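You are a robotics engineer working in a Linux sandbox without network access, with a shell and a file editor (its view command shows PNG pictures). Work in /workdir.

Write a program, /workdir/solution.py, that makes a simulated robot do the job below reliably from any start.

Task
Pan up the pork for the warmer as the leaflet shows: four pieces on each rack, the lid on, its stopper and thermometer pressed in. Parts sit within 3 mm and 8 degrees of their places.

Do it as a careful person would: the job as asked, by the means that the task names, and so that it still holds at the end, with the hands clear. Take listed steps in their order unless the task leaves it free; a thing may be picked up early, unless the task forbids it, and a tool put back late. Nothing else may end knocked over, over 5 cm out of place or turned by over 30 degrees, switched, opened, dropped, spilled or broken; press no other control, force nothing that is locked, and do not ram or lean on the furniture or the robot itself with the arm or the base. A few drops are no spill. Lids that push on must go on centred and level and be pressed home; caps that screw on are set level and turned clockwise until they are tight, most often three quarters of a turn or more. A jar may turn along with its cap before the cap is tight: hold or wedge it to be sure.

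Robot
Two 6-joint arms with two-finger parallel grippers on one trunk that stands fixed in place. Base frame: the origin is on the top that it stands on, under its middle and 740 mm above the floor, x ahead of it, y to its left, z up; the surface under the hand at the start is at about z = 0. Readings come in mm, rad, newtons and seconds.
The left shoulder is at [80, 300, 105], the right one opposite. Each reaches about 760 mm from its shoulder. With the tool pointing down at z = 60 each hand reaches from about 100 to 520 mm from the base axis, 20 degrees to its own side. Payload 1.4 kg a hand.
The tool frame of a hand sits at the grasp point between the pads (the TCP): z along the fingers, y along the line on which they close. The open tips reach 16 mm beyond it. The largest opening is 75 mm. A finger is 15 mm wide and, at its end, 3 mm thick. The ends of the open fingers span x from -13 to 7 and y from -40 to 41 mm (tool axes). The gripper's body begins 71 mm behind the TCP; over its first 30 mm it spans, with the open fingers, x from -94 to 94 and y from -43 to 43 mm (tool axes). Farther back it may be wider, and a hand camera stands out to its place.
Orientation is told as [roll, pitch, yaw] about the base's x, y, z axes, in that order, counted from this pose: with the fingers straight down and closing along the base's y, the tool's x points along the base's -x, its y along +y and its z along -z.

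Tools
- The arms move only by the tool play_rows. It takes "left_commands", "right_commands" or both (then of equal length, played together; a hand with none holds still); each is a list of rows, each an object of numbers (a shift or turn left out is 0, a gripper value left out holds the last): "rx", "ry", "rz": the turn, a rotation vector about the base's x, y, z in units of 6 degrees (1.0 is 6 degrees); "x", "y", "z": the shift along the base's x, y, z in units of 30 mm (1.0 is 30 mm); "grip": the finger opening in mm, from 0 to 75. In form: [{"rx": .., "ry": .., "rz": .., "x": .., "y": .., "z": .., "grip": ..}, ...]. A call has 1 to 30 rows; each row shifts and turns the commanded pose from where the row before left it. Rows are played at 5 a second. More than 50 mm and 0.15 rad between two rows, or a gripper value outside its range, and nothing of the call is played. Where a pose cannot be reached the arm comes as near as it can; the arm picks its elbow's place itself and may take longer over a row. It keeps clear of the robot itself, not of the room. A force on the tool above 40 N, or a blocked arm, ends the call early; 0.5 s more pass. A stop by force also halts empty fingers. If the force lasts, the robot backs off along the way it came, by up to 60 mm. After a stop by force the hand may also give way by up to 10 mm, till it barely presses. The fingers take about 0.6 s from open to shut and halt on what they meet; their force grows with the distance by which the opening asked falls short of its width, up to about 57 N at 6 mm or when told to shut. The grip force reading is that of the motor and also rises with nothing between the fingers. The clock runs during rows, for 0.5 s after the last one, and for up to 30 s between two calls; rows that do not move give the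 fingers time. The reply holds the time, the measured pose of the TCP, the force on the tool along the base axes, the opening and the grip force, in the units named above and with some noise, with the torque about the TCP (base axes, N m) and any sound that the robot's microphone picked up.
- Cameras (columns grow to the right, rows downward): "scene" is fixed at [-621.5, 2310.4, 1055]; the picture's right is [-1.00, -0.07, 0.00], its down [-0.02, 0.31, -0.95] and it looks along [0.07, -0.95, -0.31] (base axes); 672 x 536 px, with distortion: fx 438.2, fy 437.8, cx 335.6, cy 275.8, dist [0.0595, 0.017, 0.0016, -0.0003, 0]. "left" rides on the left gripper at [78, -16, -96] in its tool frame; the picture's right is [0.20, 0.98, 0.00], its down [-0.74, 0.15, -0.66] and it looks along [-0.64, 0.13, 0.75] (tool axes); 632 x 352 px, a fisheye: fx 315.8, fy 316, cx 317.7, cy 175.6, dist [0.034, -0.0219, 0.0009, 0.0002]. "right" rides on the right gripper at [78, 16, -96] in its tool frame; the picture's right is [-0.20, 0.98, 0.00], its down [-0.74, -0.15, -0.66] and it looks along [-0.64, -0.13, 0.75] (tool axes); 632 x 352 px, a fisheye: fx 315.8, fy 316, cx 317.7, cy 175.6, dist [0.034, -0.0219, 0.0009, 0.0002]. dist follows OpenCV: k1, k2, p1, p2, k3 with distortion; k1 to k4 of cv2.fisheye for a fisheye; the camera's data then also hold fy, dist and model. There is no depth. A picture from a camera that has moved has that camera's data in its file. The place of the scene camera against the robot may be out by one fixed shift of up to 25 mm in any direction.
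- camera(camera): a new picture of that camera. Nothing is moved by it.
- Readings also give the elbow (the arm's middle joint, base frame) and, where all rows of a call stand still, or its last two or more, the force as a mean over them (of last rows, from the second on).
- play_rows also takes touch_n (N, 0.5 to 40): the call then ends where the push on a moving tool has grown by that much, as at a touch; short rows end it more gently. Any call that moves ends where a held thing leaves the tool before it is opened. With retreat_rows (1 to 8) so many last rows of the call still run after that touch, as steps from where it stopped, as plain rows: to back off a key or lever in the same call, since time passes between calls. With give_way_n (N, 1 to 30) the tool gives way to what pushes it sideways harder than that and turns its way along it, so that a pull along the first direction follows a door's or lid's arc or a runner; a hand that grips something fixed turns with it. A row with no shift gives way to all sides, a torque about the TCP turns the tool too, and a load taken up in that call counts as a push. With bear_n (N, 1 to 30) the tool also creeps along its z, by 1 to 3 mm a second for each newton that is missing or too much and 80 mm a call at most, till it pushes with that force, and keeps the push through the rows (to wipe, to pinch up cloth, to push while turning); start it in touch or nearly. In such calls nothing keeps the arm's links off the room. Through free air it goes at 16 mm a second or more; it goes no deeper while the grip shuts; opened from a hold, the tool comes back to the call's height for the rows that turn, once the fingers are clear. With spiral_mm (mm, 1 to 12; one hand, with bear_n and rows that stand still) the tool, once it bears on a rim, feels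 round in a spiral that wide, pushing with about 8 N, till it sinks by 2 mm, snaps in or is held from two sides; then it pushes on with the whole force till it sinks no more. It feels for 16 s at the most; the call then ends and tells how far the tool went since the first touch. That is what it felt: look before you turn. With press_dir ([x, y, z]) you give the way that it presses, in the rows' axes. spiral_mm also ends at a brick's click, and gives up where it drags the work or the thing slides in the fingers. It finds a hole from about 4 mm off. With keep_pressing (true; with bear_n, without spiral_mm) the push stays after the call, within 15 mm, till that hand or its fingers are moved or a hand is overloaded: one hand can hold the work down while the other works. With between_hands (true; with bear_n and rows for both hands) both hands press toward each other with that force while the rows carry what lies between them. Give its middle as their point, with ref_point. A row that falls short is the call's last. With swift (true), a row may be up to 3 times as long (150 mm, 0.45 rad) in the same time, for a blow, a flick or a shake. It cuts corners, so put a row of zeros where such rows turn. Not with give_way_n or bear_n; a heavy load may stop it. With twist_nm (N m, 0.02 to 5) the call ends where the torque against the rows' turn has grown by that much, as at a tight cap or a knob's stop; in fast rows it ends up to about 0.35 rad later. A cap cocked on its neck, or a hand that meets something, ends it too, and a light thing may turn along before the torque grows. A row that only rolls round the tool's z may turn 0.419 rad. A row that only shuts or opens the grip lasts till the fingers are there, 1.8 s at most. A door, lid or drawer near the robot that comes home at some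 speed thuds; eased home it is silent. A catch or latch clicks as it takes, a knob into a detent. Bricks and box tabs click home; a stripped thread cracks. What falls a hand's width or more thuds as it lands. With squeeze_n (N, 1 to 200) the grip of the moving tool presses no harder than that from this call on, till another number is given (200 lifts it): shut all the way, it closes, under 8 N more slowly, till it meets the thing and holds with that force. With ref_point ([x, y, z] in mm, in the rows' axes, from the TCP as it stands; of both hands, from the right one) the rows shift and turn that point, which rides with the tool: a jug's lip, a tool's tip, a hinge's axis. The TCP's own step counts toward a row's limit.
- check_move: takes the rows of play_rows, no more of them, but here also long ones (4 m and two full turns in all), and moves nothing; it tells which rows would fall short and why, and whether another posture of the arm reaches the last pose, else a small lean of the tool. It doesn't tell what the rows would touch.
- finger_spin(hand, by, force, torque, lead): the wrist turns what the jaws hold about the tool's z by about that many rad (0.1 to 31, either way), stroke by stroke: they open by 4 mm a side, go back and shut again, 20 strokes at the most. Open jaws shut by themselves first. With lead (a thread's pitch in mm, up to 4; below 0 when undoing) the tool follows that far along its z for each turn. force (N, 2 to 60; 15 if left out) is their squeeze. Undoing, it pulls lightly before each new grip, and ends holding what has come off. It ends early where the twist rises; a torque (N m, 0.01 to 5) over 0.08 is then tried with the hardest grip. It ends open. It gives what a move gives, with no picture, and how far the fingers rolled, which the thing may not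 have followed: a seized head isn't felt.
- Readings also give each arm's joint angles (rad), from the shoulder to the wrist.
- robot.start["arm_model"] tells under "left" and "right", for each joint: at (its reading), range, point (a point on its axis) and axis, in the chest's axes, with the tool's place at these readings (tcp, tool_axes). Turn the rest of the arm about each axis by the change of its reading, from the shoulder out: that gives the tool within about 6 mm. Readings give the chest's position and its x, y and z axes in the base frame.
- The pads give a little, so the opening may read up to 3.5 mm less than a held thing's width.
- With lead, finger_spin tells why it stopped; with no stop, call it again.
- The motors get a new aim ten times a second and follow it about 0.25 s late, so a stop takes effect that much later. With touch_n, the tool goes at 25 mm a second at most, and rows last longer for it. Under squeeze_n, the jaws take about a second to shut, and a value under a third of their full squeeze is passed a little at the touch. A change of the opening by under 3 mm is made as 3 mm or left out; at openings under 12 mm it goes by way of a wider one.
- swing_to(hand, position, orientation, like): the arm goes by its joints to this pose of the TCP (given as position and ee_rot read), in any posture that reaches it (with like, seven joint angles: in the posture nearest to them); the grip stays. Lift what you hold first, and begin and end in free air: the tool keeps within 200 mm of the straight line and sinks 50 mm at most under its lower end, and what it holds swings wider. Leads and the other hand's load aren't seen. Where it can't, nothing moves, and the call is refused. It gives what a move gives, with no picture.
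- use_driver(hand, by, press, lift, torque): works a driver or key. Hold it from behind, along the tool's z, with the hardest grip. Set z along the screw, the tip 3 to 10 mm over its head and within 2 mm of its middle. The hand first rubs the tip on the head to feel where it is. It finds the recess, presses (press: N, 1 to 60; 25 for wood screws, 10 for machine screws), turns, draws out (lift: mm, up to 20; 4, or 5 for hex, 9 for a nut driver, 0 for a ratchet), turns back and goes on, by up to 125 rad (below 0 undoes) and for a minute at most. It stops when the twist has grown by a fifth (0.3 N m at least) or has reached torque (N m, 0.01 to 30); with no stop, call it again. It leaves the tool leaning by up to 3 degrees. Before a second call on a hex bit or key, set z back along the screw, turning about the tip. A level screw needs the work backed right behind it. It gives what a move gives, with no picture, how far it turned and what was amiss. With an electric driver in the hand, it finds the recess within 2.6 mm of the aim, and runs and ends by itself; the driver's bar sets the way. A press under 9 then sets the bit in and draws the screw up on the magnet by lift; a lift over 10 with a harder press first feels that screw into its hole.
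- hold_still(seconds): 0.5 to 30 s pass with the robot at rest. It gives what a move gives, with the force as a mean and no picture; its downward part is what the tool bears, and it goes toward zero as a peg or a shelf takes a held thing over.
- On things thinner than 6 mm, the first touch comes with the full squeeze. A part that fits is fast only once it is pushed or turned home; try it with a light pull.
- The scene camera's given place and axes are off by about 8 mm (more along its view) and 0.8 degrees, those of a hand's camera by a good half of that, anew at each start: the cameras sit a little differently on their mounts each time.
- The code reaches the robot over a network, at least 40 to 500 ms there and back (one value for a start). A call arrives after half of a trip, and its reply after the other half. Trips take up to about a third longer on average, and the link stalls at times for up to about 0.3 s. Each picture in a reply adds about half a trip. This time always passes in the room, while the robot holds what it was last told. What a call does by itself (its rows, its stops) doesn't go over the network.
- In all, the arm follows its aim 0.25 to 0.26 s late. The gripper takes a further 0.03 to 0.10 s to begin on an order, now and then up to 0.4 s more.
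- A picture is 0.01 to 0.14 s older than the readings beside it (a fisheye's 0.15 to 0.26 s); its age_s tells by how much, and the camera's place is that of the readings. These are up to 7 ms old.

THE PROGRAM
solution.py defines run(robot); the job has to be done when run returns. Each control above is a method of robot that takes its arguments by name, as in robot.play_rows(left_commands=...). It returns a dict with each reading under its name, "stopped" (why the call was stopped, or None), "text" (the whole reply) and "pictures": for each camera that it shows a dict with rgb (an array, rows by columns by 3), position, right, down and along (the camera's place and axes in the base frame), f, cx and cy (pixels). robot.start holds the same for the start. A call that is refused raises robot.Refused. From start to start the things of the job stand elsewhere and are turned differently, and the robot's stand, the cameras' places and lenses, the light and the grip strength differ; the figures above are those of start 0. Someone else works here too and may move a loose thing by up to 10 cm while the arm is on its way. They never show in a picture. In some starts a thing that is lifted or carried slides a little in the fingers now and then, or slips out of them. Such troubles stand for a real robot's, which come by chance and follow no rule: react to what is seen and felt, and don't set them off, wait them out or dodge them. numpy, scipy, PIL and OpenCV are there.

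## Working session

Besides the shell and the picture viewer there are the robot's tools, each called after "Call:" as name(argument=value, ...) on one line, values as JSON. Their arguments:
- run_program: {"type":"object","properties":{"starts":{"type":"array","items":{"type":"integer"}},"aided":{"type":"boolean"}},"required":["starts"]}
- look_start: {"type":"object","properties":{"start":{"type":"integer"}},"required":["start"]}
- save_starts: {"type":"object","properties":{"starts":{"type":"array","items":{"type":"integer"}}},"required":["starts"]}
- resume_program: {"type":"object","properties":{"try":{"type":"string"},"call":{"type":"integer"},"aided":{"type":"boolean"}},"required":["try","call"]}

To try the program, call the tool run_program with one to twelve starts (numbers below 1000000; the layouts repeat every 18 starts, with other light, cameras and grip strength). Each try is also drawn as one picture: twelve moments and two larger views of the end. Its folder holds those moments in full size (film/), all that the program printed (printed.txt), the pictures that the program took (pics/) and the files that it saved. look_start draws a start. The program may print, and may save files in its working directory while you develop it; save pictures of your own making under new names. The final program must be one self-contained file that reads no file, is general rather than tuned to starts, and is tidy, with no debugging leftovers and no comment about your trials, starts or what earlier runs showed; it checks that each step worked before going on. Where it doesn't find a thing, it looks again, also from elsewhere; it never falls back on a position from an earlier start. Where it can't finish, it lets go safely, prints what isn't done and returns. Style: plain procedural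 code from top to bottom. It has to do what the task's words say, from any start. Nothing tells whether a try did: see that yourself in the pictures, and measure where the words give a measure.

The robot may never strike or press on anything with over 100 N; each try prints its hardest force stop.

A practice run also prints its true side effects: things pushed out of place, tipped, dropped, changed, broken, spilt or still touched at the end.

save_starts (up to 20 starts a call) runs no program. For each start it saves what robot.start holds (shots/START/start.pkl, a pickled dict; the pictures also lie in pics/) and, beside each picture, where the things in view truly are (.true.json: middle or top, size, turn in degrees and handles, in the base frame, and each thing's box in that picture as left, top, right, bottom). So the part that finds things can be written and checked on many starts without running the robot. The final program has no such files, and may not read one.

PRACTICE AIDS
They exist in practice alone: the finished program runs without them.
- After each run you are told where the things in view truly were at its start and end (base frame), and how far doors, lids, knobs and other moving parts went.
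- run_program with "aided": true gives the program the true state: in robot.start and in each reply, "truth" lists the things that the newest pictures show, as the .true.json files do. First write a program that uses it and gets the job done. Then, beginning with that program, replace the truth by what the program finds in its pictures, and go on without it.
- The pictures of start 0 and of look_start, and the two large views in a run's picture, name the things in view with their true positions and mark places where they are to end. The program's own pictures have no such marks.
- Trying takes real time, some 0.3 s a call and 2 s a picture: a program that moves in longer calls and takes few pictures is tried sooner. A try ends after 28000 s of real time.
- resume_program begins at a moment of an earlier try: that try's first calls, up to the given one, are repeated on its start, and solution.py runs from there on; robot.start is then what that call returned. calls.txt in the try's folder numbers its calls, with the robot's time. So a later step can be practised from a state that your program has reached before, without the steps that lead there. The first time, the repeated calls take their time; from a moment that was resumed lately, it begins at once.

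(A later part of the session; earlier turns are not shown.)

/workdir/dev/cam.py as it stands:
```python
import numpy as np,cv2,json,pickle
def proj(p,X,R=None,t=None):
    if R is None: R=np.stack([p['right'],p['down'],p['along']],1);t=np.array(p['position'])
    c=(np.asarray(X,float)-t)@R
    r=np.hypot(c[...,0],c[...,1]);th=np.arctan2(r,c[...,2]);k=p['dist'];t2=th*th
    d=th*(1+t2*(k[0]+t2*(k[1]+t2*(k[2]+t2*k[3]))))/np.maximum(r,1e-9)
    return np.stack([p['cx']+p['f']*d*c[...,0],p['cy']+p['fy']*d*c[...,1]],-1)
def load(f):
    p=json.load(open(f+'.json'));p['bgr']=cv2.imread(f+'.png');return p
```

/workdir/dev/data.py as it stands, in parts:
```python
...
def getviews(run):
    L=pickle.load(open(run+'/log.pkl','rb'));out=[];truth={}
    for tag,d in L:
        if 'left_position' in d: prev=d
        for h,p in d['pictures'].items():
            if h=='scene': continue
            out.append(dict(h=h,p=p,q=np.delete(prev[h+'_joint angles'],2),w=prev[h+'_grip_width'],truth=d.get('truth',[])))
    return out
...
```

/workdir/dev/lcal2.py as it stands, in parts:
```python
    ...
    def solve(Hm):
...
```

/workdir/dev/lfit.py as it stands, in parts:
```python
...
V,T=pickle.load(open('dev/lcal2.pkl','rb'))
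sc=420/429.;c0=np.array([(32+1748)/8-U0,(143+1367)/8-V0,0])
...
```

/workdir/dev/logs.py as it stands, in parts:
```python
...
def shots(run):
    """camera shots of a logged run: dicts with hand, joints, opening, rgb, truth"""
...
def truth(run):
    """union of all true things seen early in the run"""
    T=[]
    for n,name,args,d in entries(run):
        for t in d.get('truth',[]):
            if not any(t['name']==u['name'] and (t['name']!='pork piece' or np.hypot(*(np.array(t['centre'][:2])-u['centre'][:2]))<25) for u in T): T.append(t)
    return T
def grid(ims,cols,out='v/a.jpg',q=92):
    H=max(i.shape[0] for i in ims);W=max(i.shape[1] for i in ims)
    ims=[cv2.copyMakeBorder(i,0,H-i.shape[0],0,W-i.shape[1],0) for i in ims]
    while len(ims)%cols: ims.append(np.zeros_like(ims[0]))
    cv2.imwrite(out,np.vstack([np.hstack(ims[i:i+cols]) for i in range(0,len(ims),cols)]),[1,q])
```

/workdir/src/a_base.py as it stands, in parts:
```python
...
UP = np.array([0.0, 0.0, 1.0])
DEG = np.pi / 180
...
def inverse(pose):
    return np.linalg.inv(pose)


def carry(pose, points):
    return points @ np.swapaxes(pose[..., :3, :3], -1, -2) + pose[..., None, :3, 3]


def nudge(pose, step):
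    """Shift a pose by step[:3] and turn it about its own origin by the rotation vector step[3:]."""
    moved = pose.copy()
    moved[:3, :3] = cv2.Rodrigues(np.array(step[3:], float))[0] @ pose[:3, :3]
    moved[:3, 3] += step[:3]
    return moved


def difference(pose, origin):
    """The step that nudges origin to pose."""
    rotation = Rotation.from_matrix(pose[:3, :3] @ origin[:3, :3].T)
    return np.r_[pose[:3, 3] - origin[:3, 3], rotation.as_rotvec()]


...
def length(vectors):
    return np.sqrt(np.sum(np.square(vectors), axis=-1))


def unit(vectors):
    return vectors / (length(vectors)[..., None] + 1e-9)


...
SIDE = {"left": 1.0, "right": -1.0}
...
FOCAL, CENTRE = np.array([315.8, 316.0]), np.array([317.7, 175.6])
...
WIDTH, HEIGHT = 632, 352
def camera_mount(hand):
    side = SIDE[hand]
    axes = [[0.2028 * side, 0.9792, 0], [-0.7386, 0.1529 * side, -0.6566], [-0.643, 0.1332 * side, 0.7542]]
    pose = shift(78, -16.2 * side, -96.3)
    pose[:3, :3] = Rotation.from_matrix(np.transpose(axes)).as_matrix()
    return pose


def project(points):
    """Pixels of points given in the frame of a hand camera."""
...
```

View /workdir/v/a.jpg

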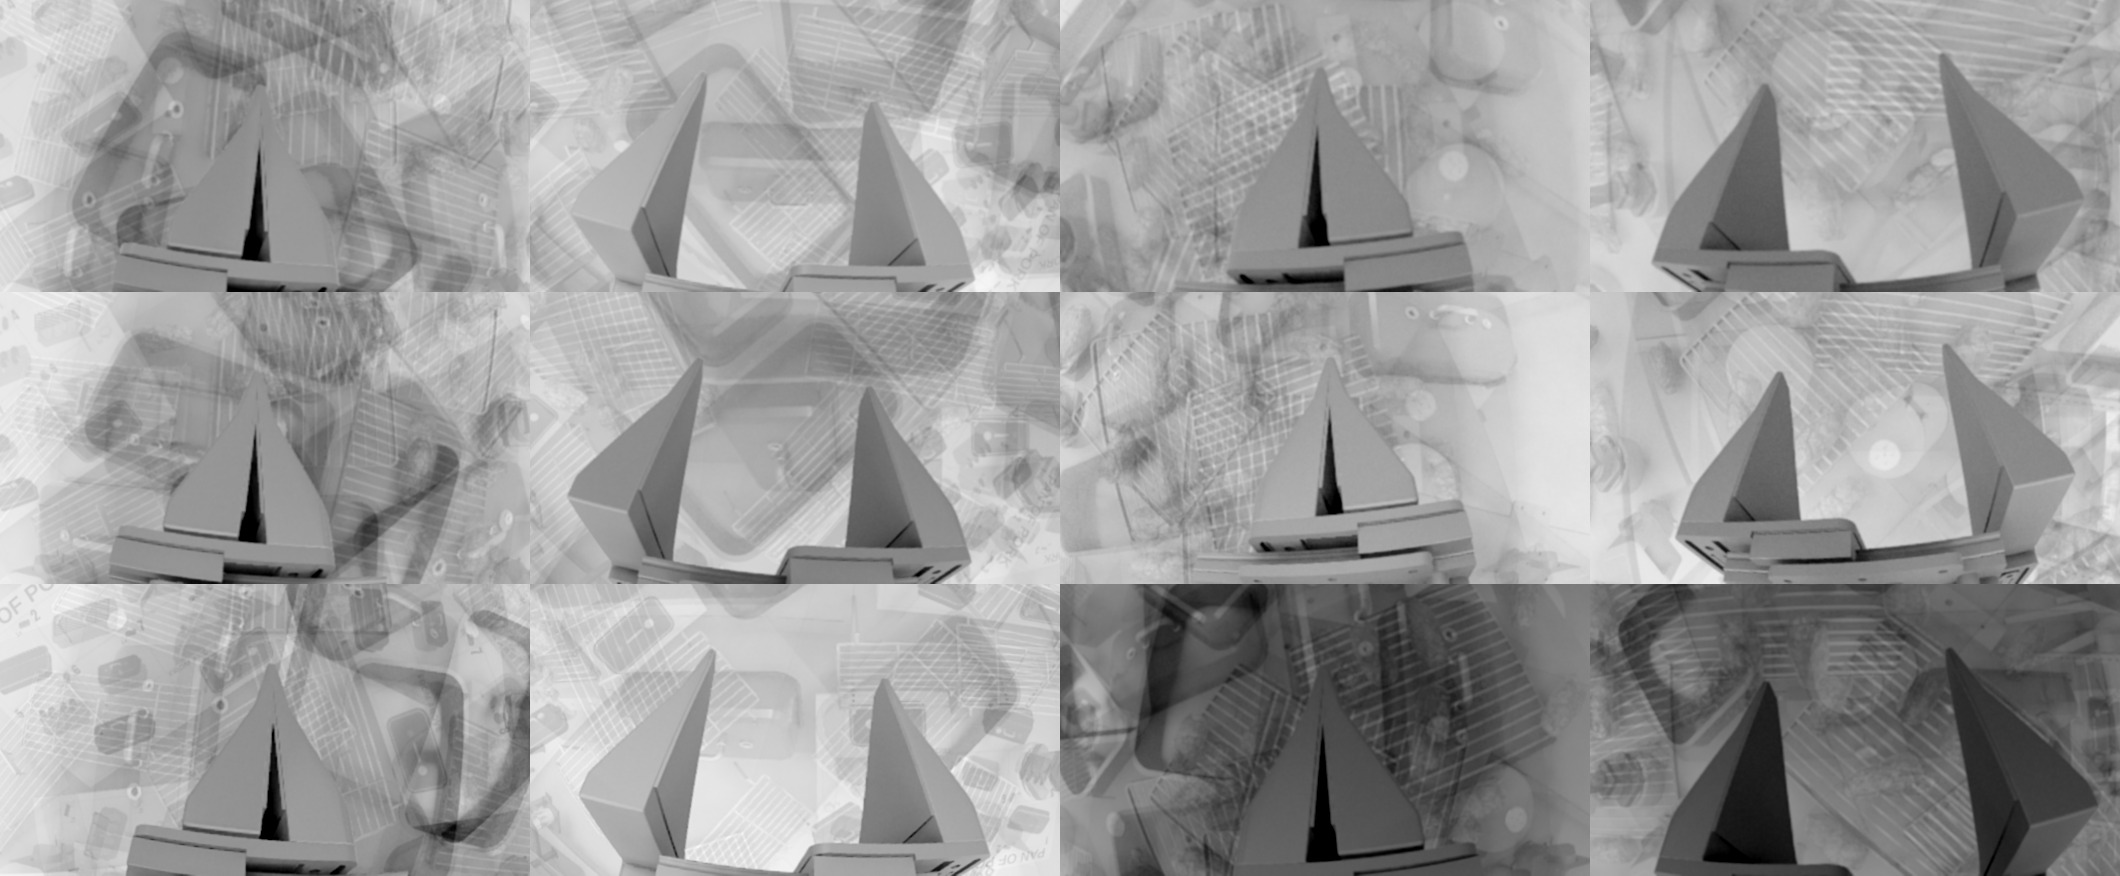

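```bash
cd /workdir; cat > src/c_fit.py <<'E'
# ------------------------------------------------------------------ fitting a model to a picture

def edges_of(kind, pose, camera):
    """The model's edges in the table frame, with the outline that its round bodies show to this camera."""
    edges = [kind.edges] + [outline(kind, carry(inverse(pose), camera[None, :3, 3])[0])] * bool(kind.bodies)
    edges = np.vstack(edges)
    edges[:, :12] = (edges[:, :12].reshape(-1, 4, 3) @ pose[:3, :3].T).reshape(-1, 12)
    edges[:, :3] += pose[:3, 3]
    return edges


def outline(kind, eye):
    """Edge samples round the union of the model's convex bodies, as seen from eye."""
    ahead = unit(-eye)
    across = unit(np.cross(ahead, np.eye(3)[np.argmin(np.abs(ahead))]))
    plane = np.stack([across, np.cross(ahead, across)], 1)

    def flatten(points):
        return np.float32(1000 * (points - eye) @ plane / ((points - eye) @ ahead)[:, None])

    rims = [body[cv2.convexHull(flatten(body), returnPoints=False)[:, 0]] for body in kind.bodies]
    parts = []
    for rim in rims:
        part = strip(np.vstack([rim, rim[:1]]), kind.spacing, bright=-1, up=ahead)
        for other in rims:
            if other is not rim:
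                polygon = flatten(other)
                part = part[[cv2.pointPolygonTest(polygon, point, True) < -1 for point in flatten(part[:, :3]).tolist()]]
        parts.append(part)
    edges = np.vstack(parts)
    edges[:, 13] = kind.channel
    return edges


def sample(image, pixels):
    flat = np.float32(pixels).reshape(len(pixels), -1, 2)
    return cv2.remap(image, flat, None, cv2.INTER_LINEAR, borderMode=cv2.BORDER_REPLICATE).reshape(pixels.shape[:-1])


def in_picture(view, points):
    """Which points lie in the part of the picture that the fingers leave free."""
    pixels = project(carry(inverse(view.camera), points))
    inside = np.all((pixels > 0) & (pixels < [WIDTH - 1, HEIGHT - 1]), -1)
    columns, rows = np.moveaxis(np.where(inside[..., None], pixels, 0).round().astype(int), -1, 0)
    return inside & view.free[rows, columns]


def in_sight(view, edges, screens):
    """Which edge samples face the camera, lie in the picture and are not behind one of the screens."""
    back = view.camera[:3, 3] - edges[:, :3]
    seen = in_picture(view, edges[:, :3]) & (np.sum(back * edges[:, 9:12], 1) >= 0)
    seen &= length(np.cross(unit(back), edges[:, 3:6])) > 0.2
    if screens and seen.any():
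        steps = np.minimum(np.geomspace(5, 220, 16), length(back[seen])[:, None] - 30)
        rays = edges[seen, None, :3] + steps[..., None] * unit(back[seen])[:, None]
        seen[seen] = distance_to(screens, rays, 0).min(1) > 0
    return seen


def profiles(view, edges, centre, reach):
    """How strongly each edge shows at half-pixel steps across it, and how a change of pose moves it."""
    into_camera = inverse(view.camera)
    points = edges[:, :3]
    pixels = project(carry(into_camera, points))
    slopes = np.stack([project(carry(into_camera, points + step)) - pixels for step in np.eye(3)], 1)
    along = unit(np.einsum("ni,nij->nj", edges[:, 3:6], slopes))
    across = along[:, ::-1] * [1, -1]
    gradient = np.einsum("nij,nj->ni", slopes, across)
    offsets = np.arange(-reach, reach + 0.1, 0.5)
    is_bar = edges[:, 12] > 0
    half_width = np.where(is_bar, np.maximum(length(gradient) * edges[:, 12], 0.9), 0)
    sides = np.stack([-half_width + 0.8, -half_width - 0.8, half_width + 0.8, half_width - 0.8], 1)
    spots = (pixels[:, None, None, None] + (sides[:, :, None] + offsets)[..., None, None] * across[:, None, None, None]
             + np.array([-1.5, 0, 1.5])[:, None] * along[:, None, None, None])
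    values = np.zeros(spots.shape[:3])
    for channel in np.unique(edges[:, 13]).astype(int):
        chosen = edges[:, 13] == channel
        values[chosen] = sample(view.images[channel], spots[chosen]).mean(-1)
    rise, fall = values[:, 0] - values[:, 1], values[:, 3] - values[:, 2]
    sign = np.sign(np.sum(gradient * edges[:, 6:9], 1))[:, None]
    strength = np.where(is_bar[:, None], (rise + fall) / 2 - np.abs(rise - fall) / 4,
                        np.where(sign == 0, np.abs(rise), rise * sign))
    return strength, np.hstack([gradient, np.cross(points - centre, gradient)])


def peaks(strength):
    """Offsets in pixels and weights of the local maxima of each profile."""
    before, here, after = strength[:, :-2], strength[:, 1:-1], strength[:, 2:]
    is_peak = (here >= before) & (here > after) & (here > 0.025)
    offsets = (np.arange(here.shape[1]) - (here.shape[1] - 1) / 2) / 2
    offsets = offsets + 0.25 * (before - after) / np.minimum(before - 2 * here + after, -1e-6)
    return np.where(is_peak, offsets, 0), np.where(is_peak, np.tanh(here / 0.12), 0)


def best_guess(strength, jacobian, spread):
    """The change of pose, drawn from its spread, that puts the most samples on edges."""
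    random = np.random.default_rng(0)
    root, rows = np.linalg.cholesky(spread), np.arange(len(strength))
    response = np.float32(np.pad(np.tanh(np.maximum(strength, 0) / 0.15), ((0, 0), (1, 1))))
    middle = response.shape[1] // 2
    chosen = np.zeros((1, 6))
    for size, count in ((1.1, 1500), (0.45, 60), (0.2, 50), (0.08, 40)):
        blur = max(size * middle / 16, 1)
        smooth = cv2.GaussianBlur(response, (0, 1), blur, sigmaY=0.01)
        draws = np.vstack([chosen, (chosen + size * random.normal(size=(count, len(chosen), 6))).reshape(-1, 6)])
        columns = np.clip(np.rint(2 * draws @ (jacobian @ root).T).astype(int) + middle, 0, 2 * middle)
        scores = smooth[rows, columns].mean(1) - 0.002 * length(draws) ** 2
        chosen = draws[np.argsort(-scores)[:10]]
    return root @ chosen[0]


def fit(view, kind, expected, spread, screens=(), start=None):
    """Fit a model near its expected pose; gives the pose, its spread and how well the edges were found."""
    pose, firmness = expected if start is None else start, np.linalg.inv(spread)
    result = Record(pose=expected, spread=spread, score=0.0, share=0.0, step=np.zeros(6))
    for stage, width in enumerate((0, 1.5, 1.0, 0.7)):
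        edges = edges_of(kind, pose, view.camera)
        if stage < 2 or kind.bodies:
            seen = in_sight(view, edges, screens)
        if seen.sum() < 12:
            return result
        edges = edges[seen]
        if stage == 0:
            jacobian = profiles(view, edges, pose[:3, 3], 0)[1]
            near = spread if start is None else np.linalg.inv(firmness + np.diag(NEAR ** -2.0))
            reach = np.ceil(min(3 * np.percentile(np.sqrt(np.sum(jacobian @ near * jacobian, 1)), 80), 30))
            if reach > 3:
                pose = nudge(pose, best_guess(*profiles(view, edges, pose[:3, 3], reach), near))
            continue
        slack = np.hypot(1, kind.roughness * FOCAL[0] / length(pose[:3, 3] - view.camera[:3, 3]))
        width *= slack
        strength, jacobian = profiles(view, edges, pose[:3, 3], np.ceil(3 * width))
        offsets, weights = peaks(strength)
        so_far, step = difference(pose, expected), np.zeros(6)
        for _ in range(4):
            belief = weights * np.exp(-0.5 * ((offsets - (jacobian @ step)[:, None]) / width) ** 2)
            total = belief.sum(1)
            trust = total / (total + 0.15) / slack ** 2
            target = np.sum(belief * offsets, 1) / (total + 1e-9)
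            information = firmness + jacobian.T @ (jacobian * trust[:, None])
            step = np.linalg.solve(information, jacobian.T @ (trust * target) - firmness @ so_far)
        pose = nudge(pose, step)
    return Record(pose=pose, spread=np.linalg.inv(information), score=belief.max(1).mean(), share=seen.mean(),
                  step=difference(pose, expected), edges=edges, found=belief.max(1))


NEAR = np.array([4, 4, 6, 2 * DEG, 2 * DEG, 2 * DEG])


E
cat > src/b_models.py <<'E'
# ------------------------------------------------------------------ models of the things

GREY, MEAT, RED, BLUE = range(4)


def strip(corners, spacing, radius=0.0, bright=0, face=(0, 0), up=UP):
    """Edge samples along a polyline.

    A row holds the point, the tangent, the brighter side, the direction that it shows to, the radius
    if it is a bright bar, and the picture channel.  Sides count outward from a counterclockwise loop.
    """
    corners = np.array(corners, float)
    steps = np.diff(corners, axis=0)
    ends = np.r_[0, np.cumsum(length(steps))]
    count = max(round(ends[-1] / spacing), 1)
    places = (np.arange(count) + 0.5) * ends[-1] / count
    index = np.searchsorted(ends, places) - 1
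    tangents = unit(steps[index])
    outward = unit(np.cross(tangents, up))
    return np.column_stack([corners[index] + (places - ends[index])[:, None] * tangents, tangents, bright * outward,
                            face[0] * outward + face[1] * np.array(up), np.full(count, radius), np.full(count, GREY)])


def loop(half_x, half_y, corner, z, x=0.0, y=0.0):
    """A closed counterclockwise rectangle with round corners."""
    arcs = []
    for quarter, signs in enumerate([(1, 1), (-1, 1), (-1, -1), (1, -1)]):
        angles = (quarter + np.linspace(0, 1, 7)) * np.pi / 2
        centre = np.multiply(signs, (half_x - corner, half_y - corner)) + (x, y)
        arcs.append(np.c_[centre + corner * np.c_[np.cos(angles), np.sin(angles)], np.full(7, z)])
    return np.vstack(arcs + [arcs[0][:1]])


def ring(radius, z, x=0.0, y=0.0):
    return loop(radius, radius, radius, z, x, y)


def slab(half_x, half_y, corner, low, high, x=0.0, y=0.0, wall=1e3):
    """An upright solid over a rounded rectangle; hollow if a wall thickness is given."""
    return np.array([x, y, (low + high) / 2, half_x - corner, half_y - corner, (high - low) / 2, corner, wall])


def distance_to(solids, points, beyond):
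    """Signed distance from points to the nearest of the (pose, slabs) solids, exact up to beyond."""
    flat = points.reshape(-1, 3)
    nearest = np.full(len(flat), beyond + 1.0)
    for pose, slabs in solids:
        local = (flat - pose[:3, 3]) @ pose[:3, :3]
        size = slabs[:, 3:6] + slabs[:, 6:7] * [1, 1, 0] + beyond
        close = np.all((local > (slabs[:, :3] - size).min(0)) & (local < (slabs[:, :3] + size).max(0)), 1)
        if close.any():
            x, y, z = np.moveaxis(np.abs(local[close, None] - slabs[:, :3]) - slabs[:, 3:6], -1, 0)
            side = np.hypot(np.maximum(x, 0), np.maximum(y, 0)) + np.minimum(np.maximum(x, y), 0) - slabs[:, 6]
            side = np.maximum(side, -side - slabs[:, 7])
            gap = np.hypot(np.maximum(side, 0), np.maximum(z, 0)) + np.minimum(np.maximum(side, z), 0)
            nearest[close] = np.minimum(nearest[close], gap.min(1))
    return nearest.reshape(points.shape[:-1])


E
cat > dev/lib.py <<'E'
import glob as _g
for _f in sorted(_g.glob('/workdir/src/[a-y]_*.py')): exec(compile(open(_f).read(),_f,'exec'))
from logs import *
def show(rgb,sets,camera,sc=2,gamma=.6):
    im=cv2.resize((255*(rgb[...,::-1]/255)**gamma).astype(np.uint8),None,fx=sc,fy=sc,interpolation=cv2.INTER_CUBIC)
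    for P,good in sets:
        for u,g in zip(project(carry(inverse(camera),P[:,:3])),np.broadcast_to(good,len(P))):
            cv2.circle(im,tuple(np.round(((u+.5)*sc-.5)*8).astype(int).tolist()),8,(0,255,0) if g>.4 else (255,0,255),-1,cv2.LINE_AA,3)
    return im
def grey(rgb): return cv2.GaussianBlur(np.log(rgb.astype(np.float32).mean(2)+12),(0,0),.7)
def bundle(items,build,G,sig,iters=(2.,1.5,1.,.8,.7),prior=None,verbose=True):
    """items: records with view,pose,spread,key; refine shape parameters G with a free pose per item"""
    keys=[k for k in G if sig.get(k,sig.get('*'))];G=dict(G);G0=dict(G);S=np.array([sig.get(k,sig.get('*')) for k in keys])
    for it in items: it.pose0=it.pose.copy()
    for width in iters:
        H=np.diag(1/S**2.);g=-np.array([G[k]-G0[k] for k in keys])/S**2.;back=[];sc=[];cache={}
        for it in items:
            if it.key not in cache:
                E0=build(G,it.key);D=[]
                for k in keys:
                    E=build({**G,k:G[k]+1e-3},it.key);D.append((E[:,:3]-E0[:,:3])/1e-3 if len(E)==len(E0) else E0[:,:3]*0)
                cache[it.key]=E0,np.array(D)
            E0,D=cache[it.key];E=edges_of(Record(edges=E0,bodies=[]),it.pose,it.view.camera);seen=in_sight(it.view,E,getattr(it,'screens',()))
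            if seen.sum()<12: continue
            st,J=profiles(it.view,E[seen],it.pose[:3,3],np.ceil(3*width));off,wt=peaks(st)
            b=wt*np.exp(-.5*(off/width)**2);tot=b.sum(1);tr=tot/(tot+.15);y=(b*off).sum(1)/(tot+1e-9);it.edges=E[seen];it.found=b.max(1);it.seen=seen;sc.append(it.found.mean())
            K=np.einsum('kni,ni->nk',D[:,seen]@it.pose[:3,:3].T,J[:,:3]);F=np.linalg.inv(it.spread)
            A=np.linalg.inv(F+J.T@(J*tr[:,None]));B=J.T@(K*tr[:,None]);a=J.T@(tr*y)-F@difference(it.pose,it.pose0)
            H+=K.T@(K*tr[:,None])-B.T@A@B;g+=K.T@(tr*y)-B.T@A@a;back.append((it,A,B,a))
        d=np.linalg.solve(H,g)*1.3
        for k,v in zip(keys,d): G[k]+=v
        for it,A,B,a in back: it.pose=nudge(it.pose,A@(a*1.3-B@d))
        if verbose: print(width,np.mean(sc).round(3),end='; ')
    print({k:round(float(G[k]),2) for k in G});return G
E
cat > dev/f4.py <<'E'
from lib import *
import data
V=data.getviews('runs/005_start4')
def build(G,key):
    h,w=key;out=[];X=np.array([1.,0,0])
    for s in(1,-1):
        P=lambda x,y,z:(x,s*(y+w/2),z)
        L=[P(6.7,G['t0'],16),P(6.7,G['t1'],G['z1']),P(6.7,G['t2'],G['z2']),P(6.7,G['t2'],-61)]
        out.append(strip(L[:2],2,bright=s,up=X));out.append(strip(L[1:3],2,bright=s,up=X));out.append(strip(L[2:],2,bright=s,up=X))
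        out.append(strip([P(6.7,0,16),P(6.7,G['t0'],16)],1.2,bright=s,up=X))
        if w>40:
            out.append(strip([P(G['x3'],G['y3'],G['z3']),P(G['x4'],G['y4'],-45)],3,bright=-s,up=X,face=(0,0)))
    E=np.vstack(out);return E
G=dict(t0=2.5,t1=6.3,z1=-14,t2=23.5,z2=-53,x3=-4,y3=0,z3=14,x4=-38,y4=3)
items=[]
for h in SIDE:
    U=[v for v in V if v['h']==h][-7:]
    for v in U:
        view=Record(camera=camera_mount(h),images=[grey(v['p']['rgb'])],free=np.ones((352,632),bool));view.free[298:]=0
        S=np.diag(np.array([3,3,3,.01,.01,.01])**2.)
        r=fit(view,Record(edges=build(G,(h,v['w'])),bodies=[],roughness=.3),np.eye(4),S)
        print(h,v['w'],r.step*[1,1,1,57,57,57],r.score);items.append(Record(view=view,pose=r.pose,spread=S,key=(h,v['w']),rgb=v['p']['rgb']))
G=bundle(items,build,G,{'*':3},iters=(5,5,4,3,3,2,2,1.5,1.5,1,1,1,1))
for it in items: print(it.key,difference(it.pose,np.eye(4))*[1,1,1,57,57,57],it.found.mean())
grid([show(it.rgb,[(it.edges,it.found)],it.view.camera)[180:,100:1150] for it in(items[0],items[6],items[7],items[9])],2)
E
cd /workdir; PYTHONPATH=dev python3 dev/f4.py
```

```text
Traceback (most recent call last):
  File "/workdir/dev/f4.py", line 1, in <module>
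    from lib import *
  File "/workdir/dev/lib.py", line 2, in <module>
    for _f in sorted(_g.glob('/workdir/src/[a-y]_*.py')): exec(compile(open(_f).read(),_f,'exec'))
                                                          ~~~~^^^^^^^^^^^^^^^^^^^^^^^^^^^^^^^^^^^^
  File "/workdir/src/a_base.py", line 8, in <module>
    import cv2
ModuleNotFoundError: No module named 'cv2'
```

View /workdir/v/a.jpg

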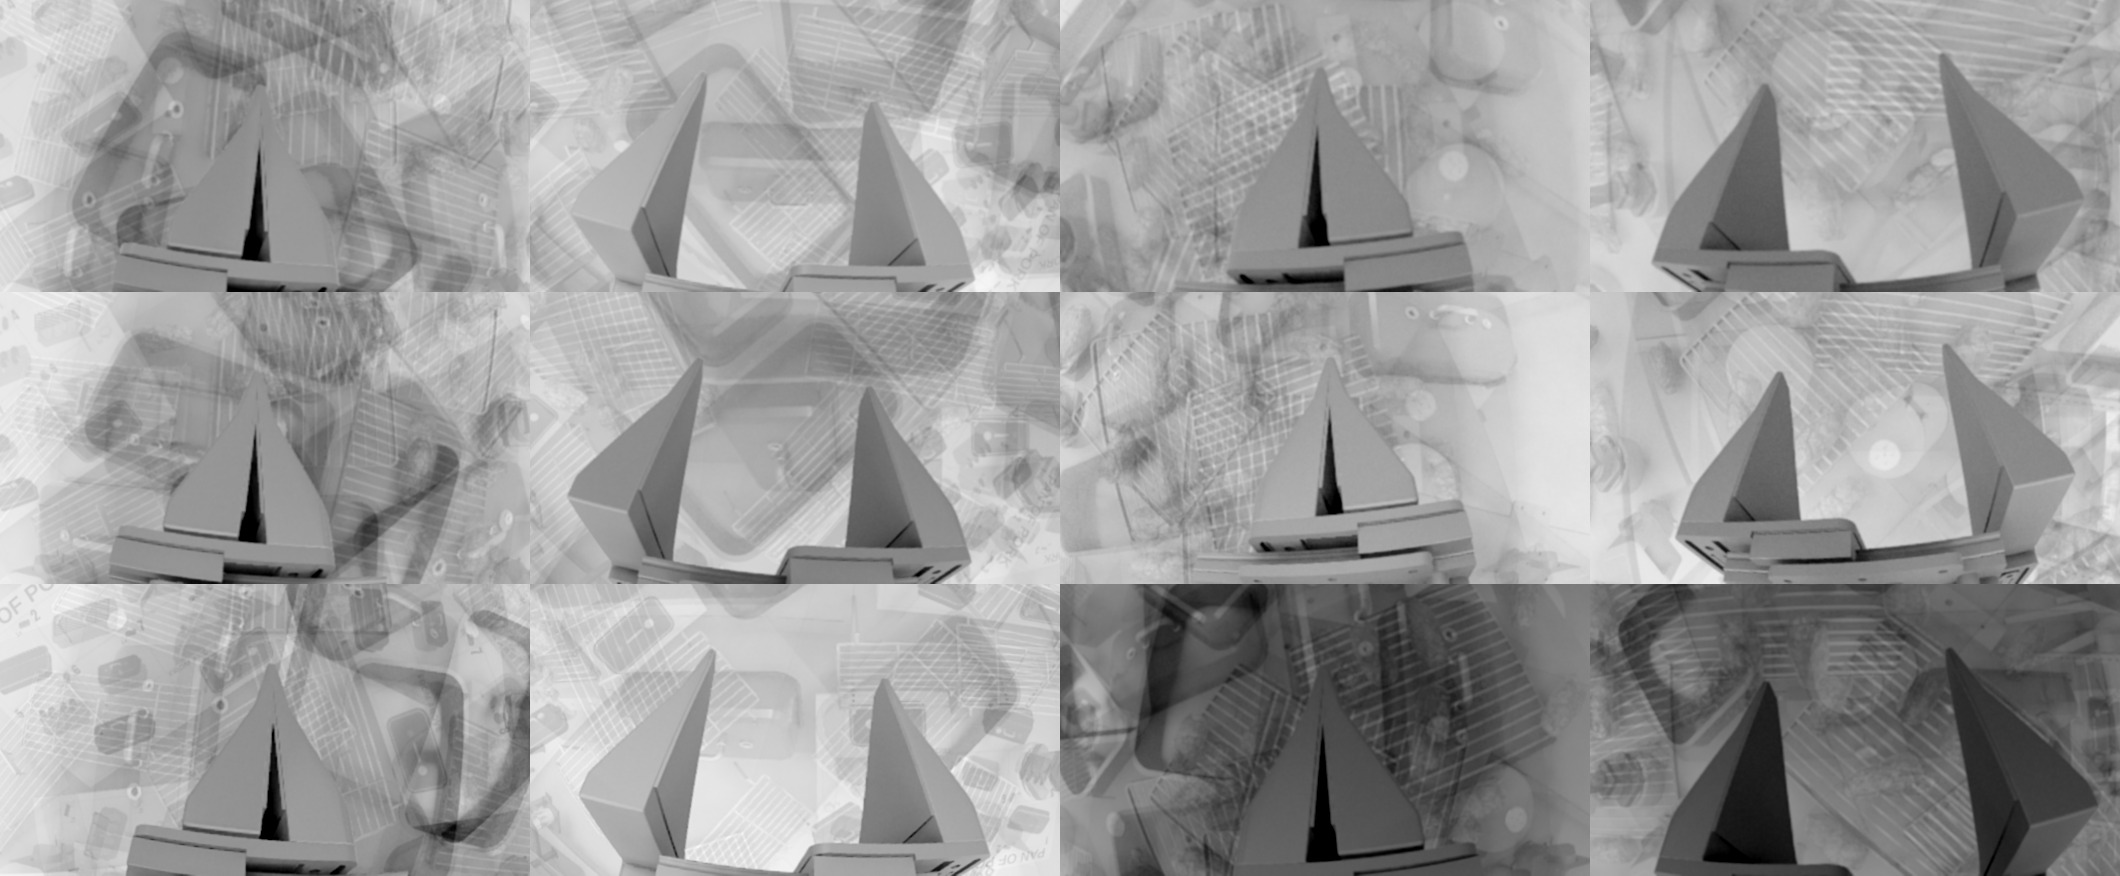

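```bash
cd /workdir; sed -i 's/bright=s,/bright=@,/g; s/bright=-s,/bright=s,/g; s/bright=@,/bright=-s,/g' dev/f4.py; python3 dev/f4.py
```

```text
Traceback (most recent call last):
  File "/workdir/dev/f4.py", line 21, in <module>
    r=fit(view,Record(edges=build(G,(h,v['w'])),bodies=[],roughness=.3),np.eye(4),S)
  File "/workdir/src/c_fit.py", line 117, in fit
    edges = edges_of(kind, pose, view.camera)
  File "/workdir/src/c_fit.py", line 5, in edges_of
    edges = [kind.edges] + [outline(kind, carry(inverse(pose), camera[None, :3, 3])[0])] * bool(kind.bodies)
                            ~~~~~~~^^^^^^^^^^^^^^^^^^^^^^^^^^^^^^^^^^^^^^^^^^^^^^^^^^^^
  File "/workdir/src/c_fit.py", line 30, in outline
    edges = np.vstack(parts)
ValueError: need at least one array to concatenate
```

View /workdir/v/a.jpg

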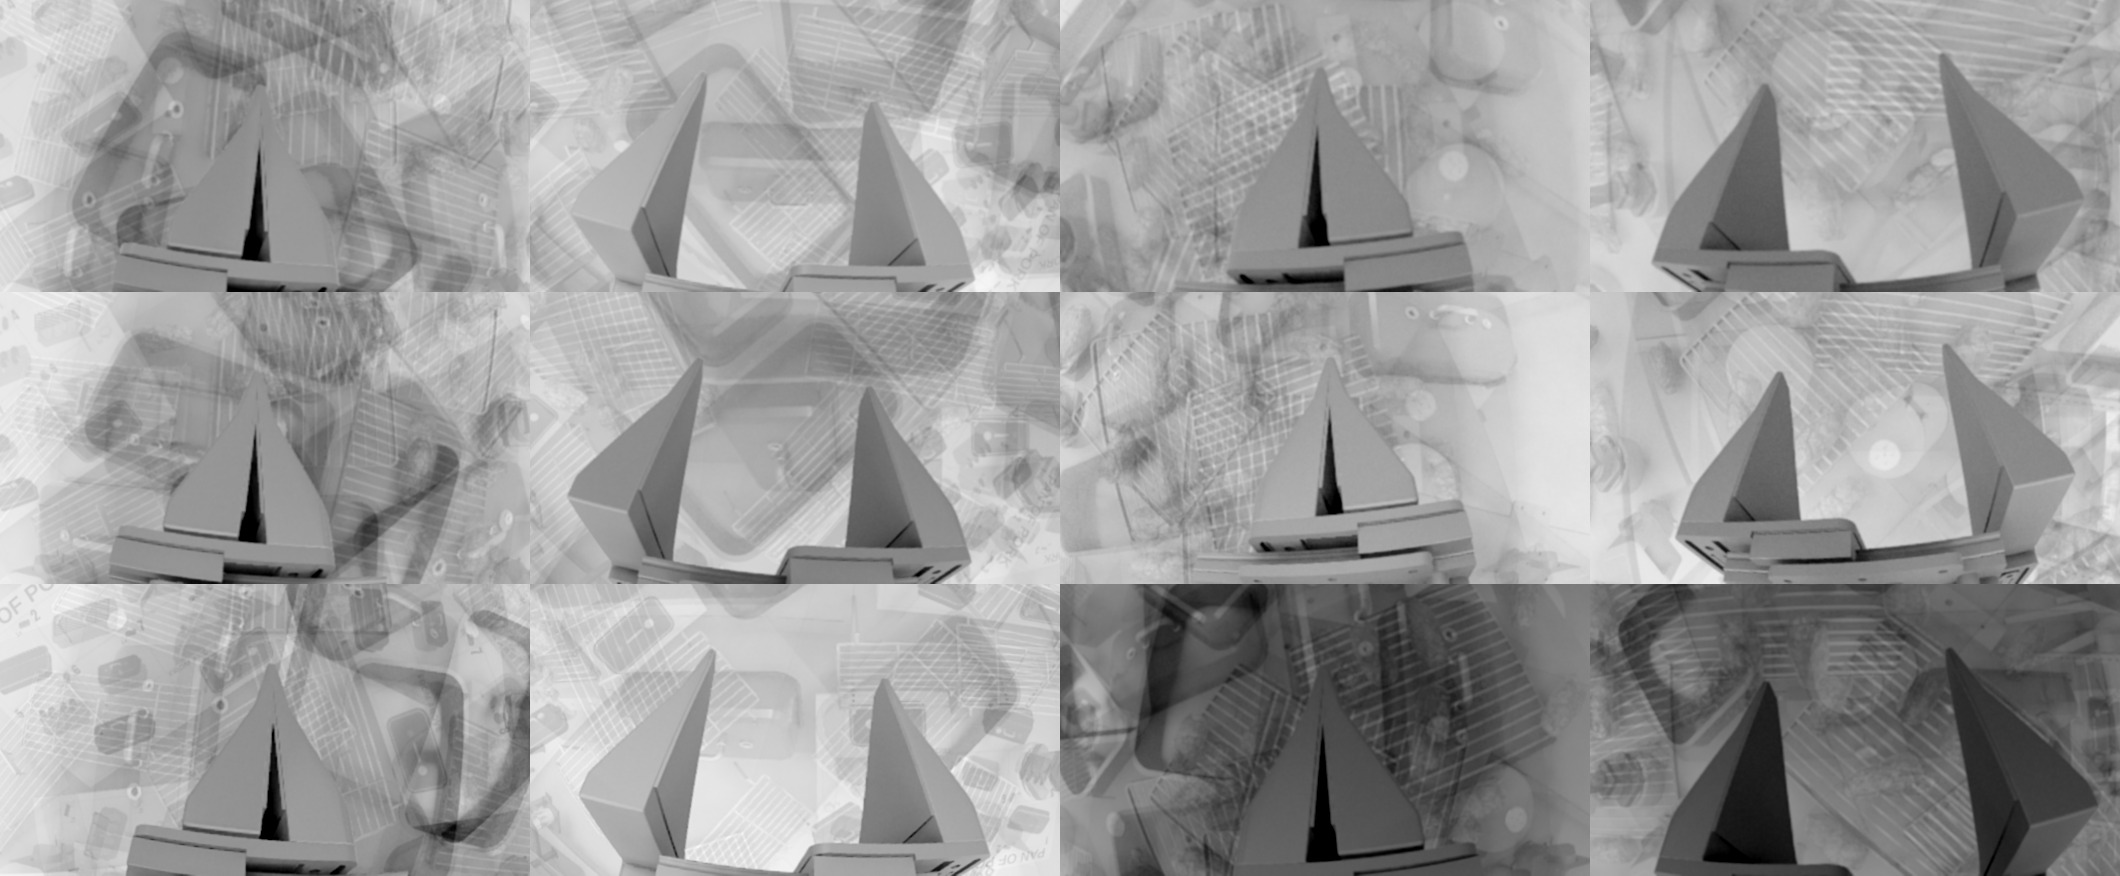

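```bash
cd /workdir; python3 - <<'E'
s=open('src/c_fit.py').read()
s=s.replace("""    edges = [kind.edges] + [outline(kind, carry(inverse(pose), camera[None, :3, 3])[0])] * bool(kind.bodies)
    edges = np.vstack(edges)
""","""    edges = np.vstack([kind.edges] + outline(kind, (inverse(pose) @ camera)[:3, 3]))
""").replace("""        parts.append(part)
    edges = np.vstack(parts)
    edges[:, 13] = kind.channel
    return edges
""","""        part[:, 13] = kind.channel
        parts.append(part)
    return parts
""")
open('src/c_fit.py','w').write(s)
E
python3 dev/f4.py
```

```text
left 75.0 [ 3.23 -1.05  5.66  0.16  0.22 -0.21] 0.5291750069668242
left 60.0 [ 2.73 -0.97  7.17  0.18  0.38 -0.31] 0.5177567872408333
left 44.0 [ 2.1  -0.96  8.23 -0.1   0.42 -1.16] 0.5284583790616096
left 25.0 [ 3.65 -1.37  4.79  0.2   0.43 -0.23] 0.6793531527838912
left 12.0 [ 3.94 -1.49  4.46  0.26  0.52 -0.13] 0.6608437760522977
left 6.0 [ 4.04 -1.55  4.38  0.32  0.55 -0.04] 0.666792919643188
left 0.0 [-0.29 -0.63  6.85  0.09 -0.49 -0.08] 0.6425320012591035
right 75.0 [ 1.59  0.25  3.04 -0.25  0.92  0.15] 0.5268845728685104
right 60.0 [ 1.12  0.13  4.13 -0.11  1.04  0.39] 0.5116843397142645
right 44.0 [0.68 0.18 4.64 0.1  1.05 1.22] 0.5343590622294684
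right 25.0 [ 3.97  1.   -2.87 -0.16  0.27  0.15] 0.6126799793964287
right 12.0 [ 4.62  1.16 -3.19 -0.17  0.41  0.12] 0.6006016580760308
right 6.0 [ 4.98  1.23 -3.26 -0.15  0.58  0.1 ] 0.5984940987712581
right 0.0 [-1.8  -0.27  3.18 -0.06  0.02  0.03] 0.6101281079708011
5 0.897; 5 0.953; 4 0.974; 3 0.973; 3 0.976; 2 0.952; 2 0.954; 1.5 0.929; 1.5 0.935; 1 0.891; 1 0.908; 1 0.916; 1 0.92; {'t0': 2.64, 't1': 7.49, 'z1': -10.37, 't2': 25.53, 'z2': -53.25, 'x3': -5.58, 'y3': -0.0, 'z3': 15.34, 'x4': -56.88, 'y4': 2.63}
('left', 75.0) [ 2.88 -1.05  0.88  0.14  0.09 -0.31] 0.9244186984029416
('left', 60.0) [ 2.86 -1.06  0.84  0.16  0.13 -0.26] 0.9206475784834054
('left', 44.0) [ 2.72 -1.13  0.97  0.08  0.16 -0.41] 0.9210424108170887
('left', 25.0) [ 2.61 -1.13  1.07  0.14  0.19 -0.29] 0.9275578775680092
('left', 12.0) [ 2.5  -1.15  1.13  0.15  0.24 -0.23] 0.9264288178814707
('left', 6.0) [ 2.65 -1.22  0.81  0.23  0.24  0.02] 0.8943222948413702
('left', 0.0) [-4.03  0.32  7.21 -0.25 -0.18 -0.69] 0.8139272704447884
('right', 75.0) [ 1.41  0.31 -2.47 -0.13  0.87  0.31] 0.9469631623422654
('right', 60.0) [ 1.36  0.3  -2.44 -0.12  0.91  0.3 ] 0.9457046565389322
('right', 44.0) [ 1.23  0.33 -2.35 -0.06  0.96  0.45] 0.9416323409910092
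('right', 25.0) [ 1.33  0.34 -2.71 -0.2   0.91  0.16] 0.9483862188555954
('right', 12.0) [ 1.3   0.36 -2.69 -0.21  0.97  0.01] 0.9500838945611091
('right', 6.0) [ 1.25  0.36 -2.66 -0.2   0.99  0.02] 0.9490098365677458
('right', 0.0) [-3.53 -0.71  0.04  0.05 -0.11  0.07] 0.8761172693059872
```

```bash
cd /workdir; cat > dev/o1.py <<'E'
from lib import *
import data
V=data.getviews('runs/005_start4')
x,Gx,cams,O=pickle.load(open('dev/ba.pkl','rb'))
S=shots('runs/006_start12');T=truth('runs/006_start12')
for t in T:
    if t['name']!='pork piece': print(t)
ims=[]
for v in S:
    if v['n'] in(): pass
f=lambda n,b,sc:cv2.resize((255*(cv2.imread(f'runs/{n}.png')[b[1]:b[3],b[0]:b[2]]/255)**.7).astype(np.uint8),None,fx=sc,fy=sc,interpolation=cv2.INTER_CUBIC)
grid([f('006_start12/pics/059_left',(230,0,632,230),2.5),f('006_start12/pics/019_right',(40,60,442,340),2.5),f('005_start4/pics/298_right',(50,0,600,300),1.8),f('005_start4/pics/330_right',(0,0,500,300),2)],2)
E
python3 dev/o1.py
```

```text
{'name': 'small roaster pan', 'centre': [270.0, 257.0, 30.0], 'size': [316.0, 184.0, 60.0], 'yaw': 80.0, 'tilt': 0, 'foot_top_z': [0.0, 60.0]}
{'name': 'low pan rack', 'centre': [140.0, 576.0, 21.0], 'size': [272.0, 125.0, 41.0], 'yaw': 26.0, 'tilt': 0, 'foot_top_z': [0.0, 41.0]}
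{'name': 'tall pan rack', 'centre': [437.0, 585.0, 47.0], 'size': [272.0, 152.0, 93.0], 'yaw': -90.0, 'tilt': 0, 'foot_top_z': [0.0, 93.0]}
{'name': 'domed pan lid', 'centre': [567.0, 236.0, 57.0], 'size': [314.0, 182.0, 113.0], 'yaw': -98.0, 'tilt': 0, 'foot_top_z': [0.0, 113.0], 'handles': [[567.0, 236.0, 105.0]]}
{'name': 'vent stopper', 'centre': [576.0, 15.0, 15.0], 'size': [26.0, 26.0, 29.0], 'yaw': -24.0, 'tilt': 0, 'foot_top_z': [0.0, 29.0]}
{'name': 'pan thermometer', 'centre': [614.0, -78.0, 19.0], 'size': [42.0, 42.0, 38.0], 'yaw': 57.0, 'tilt': 0, 'foot_top_z': [0.0, 39.0]}
{'name': 'cooling grate', 'centre': [342.0, -100.0, 9.0], 'size': [304.0, 280.0, 18.0], 'yaw': -90.0, 'tilt': 0, 'foot_top_z': [0.0, 18.0]}
{'name': 'leaflet', 'centre': [645.0, 640.0, 133.0], 'size': [420.0, 193.0, 265.0], 'yaw': -95.0, 'tilt': 0, 'foot_top_z': [0.0, 265.0]}
```

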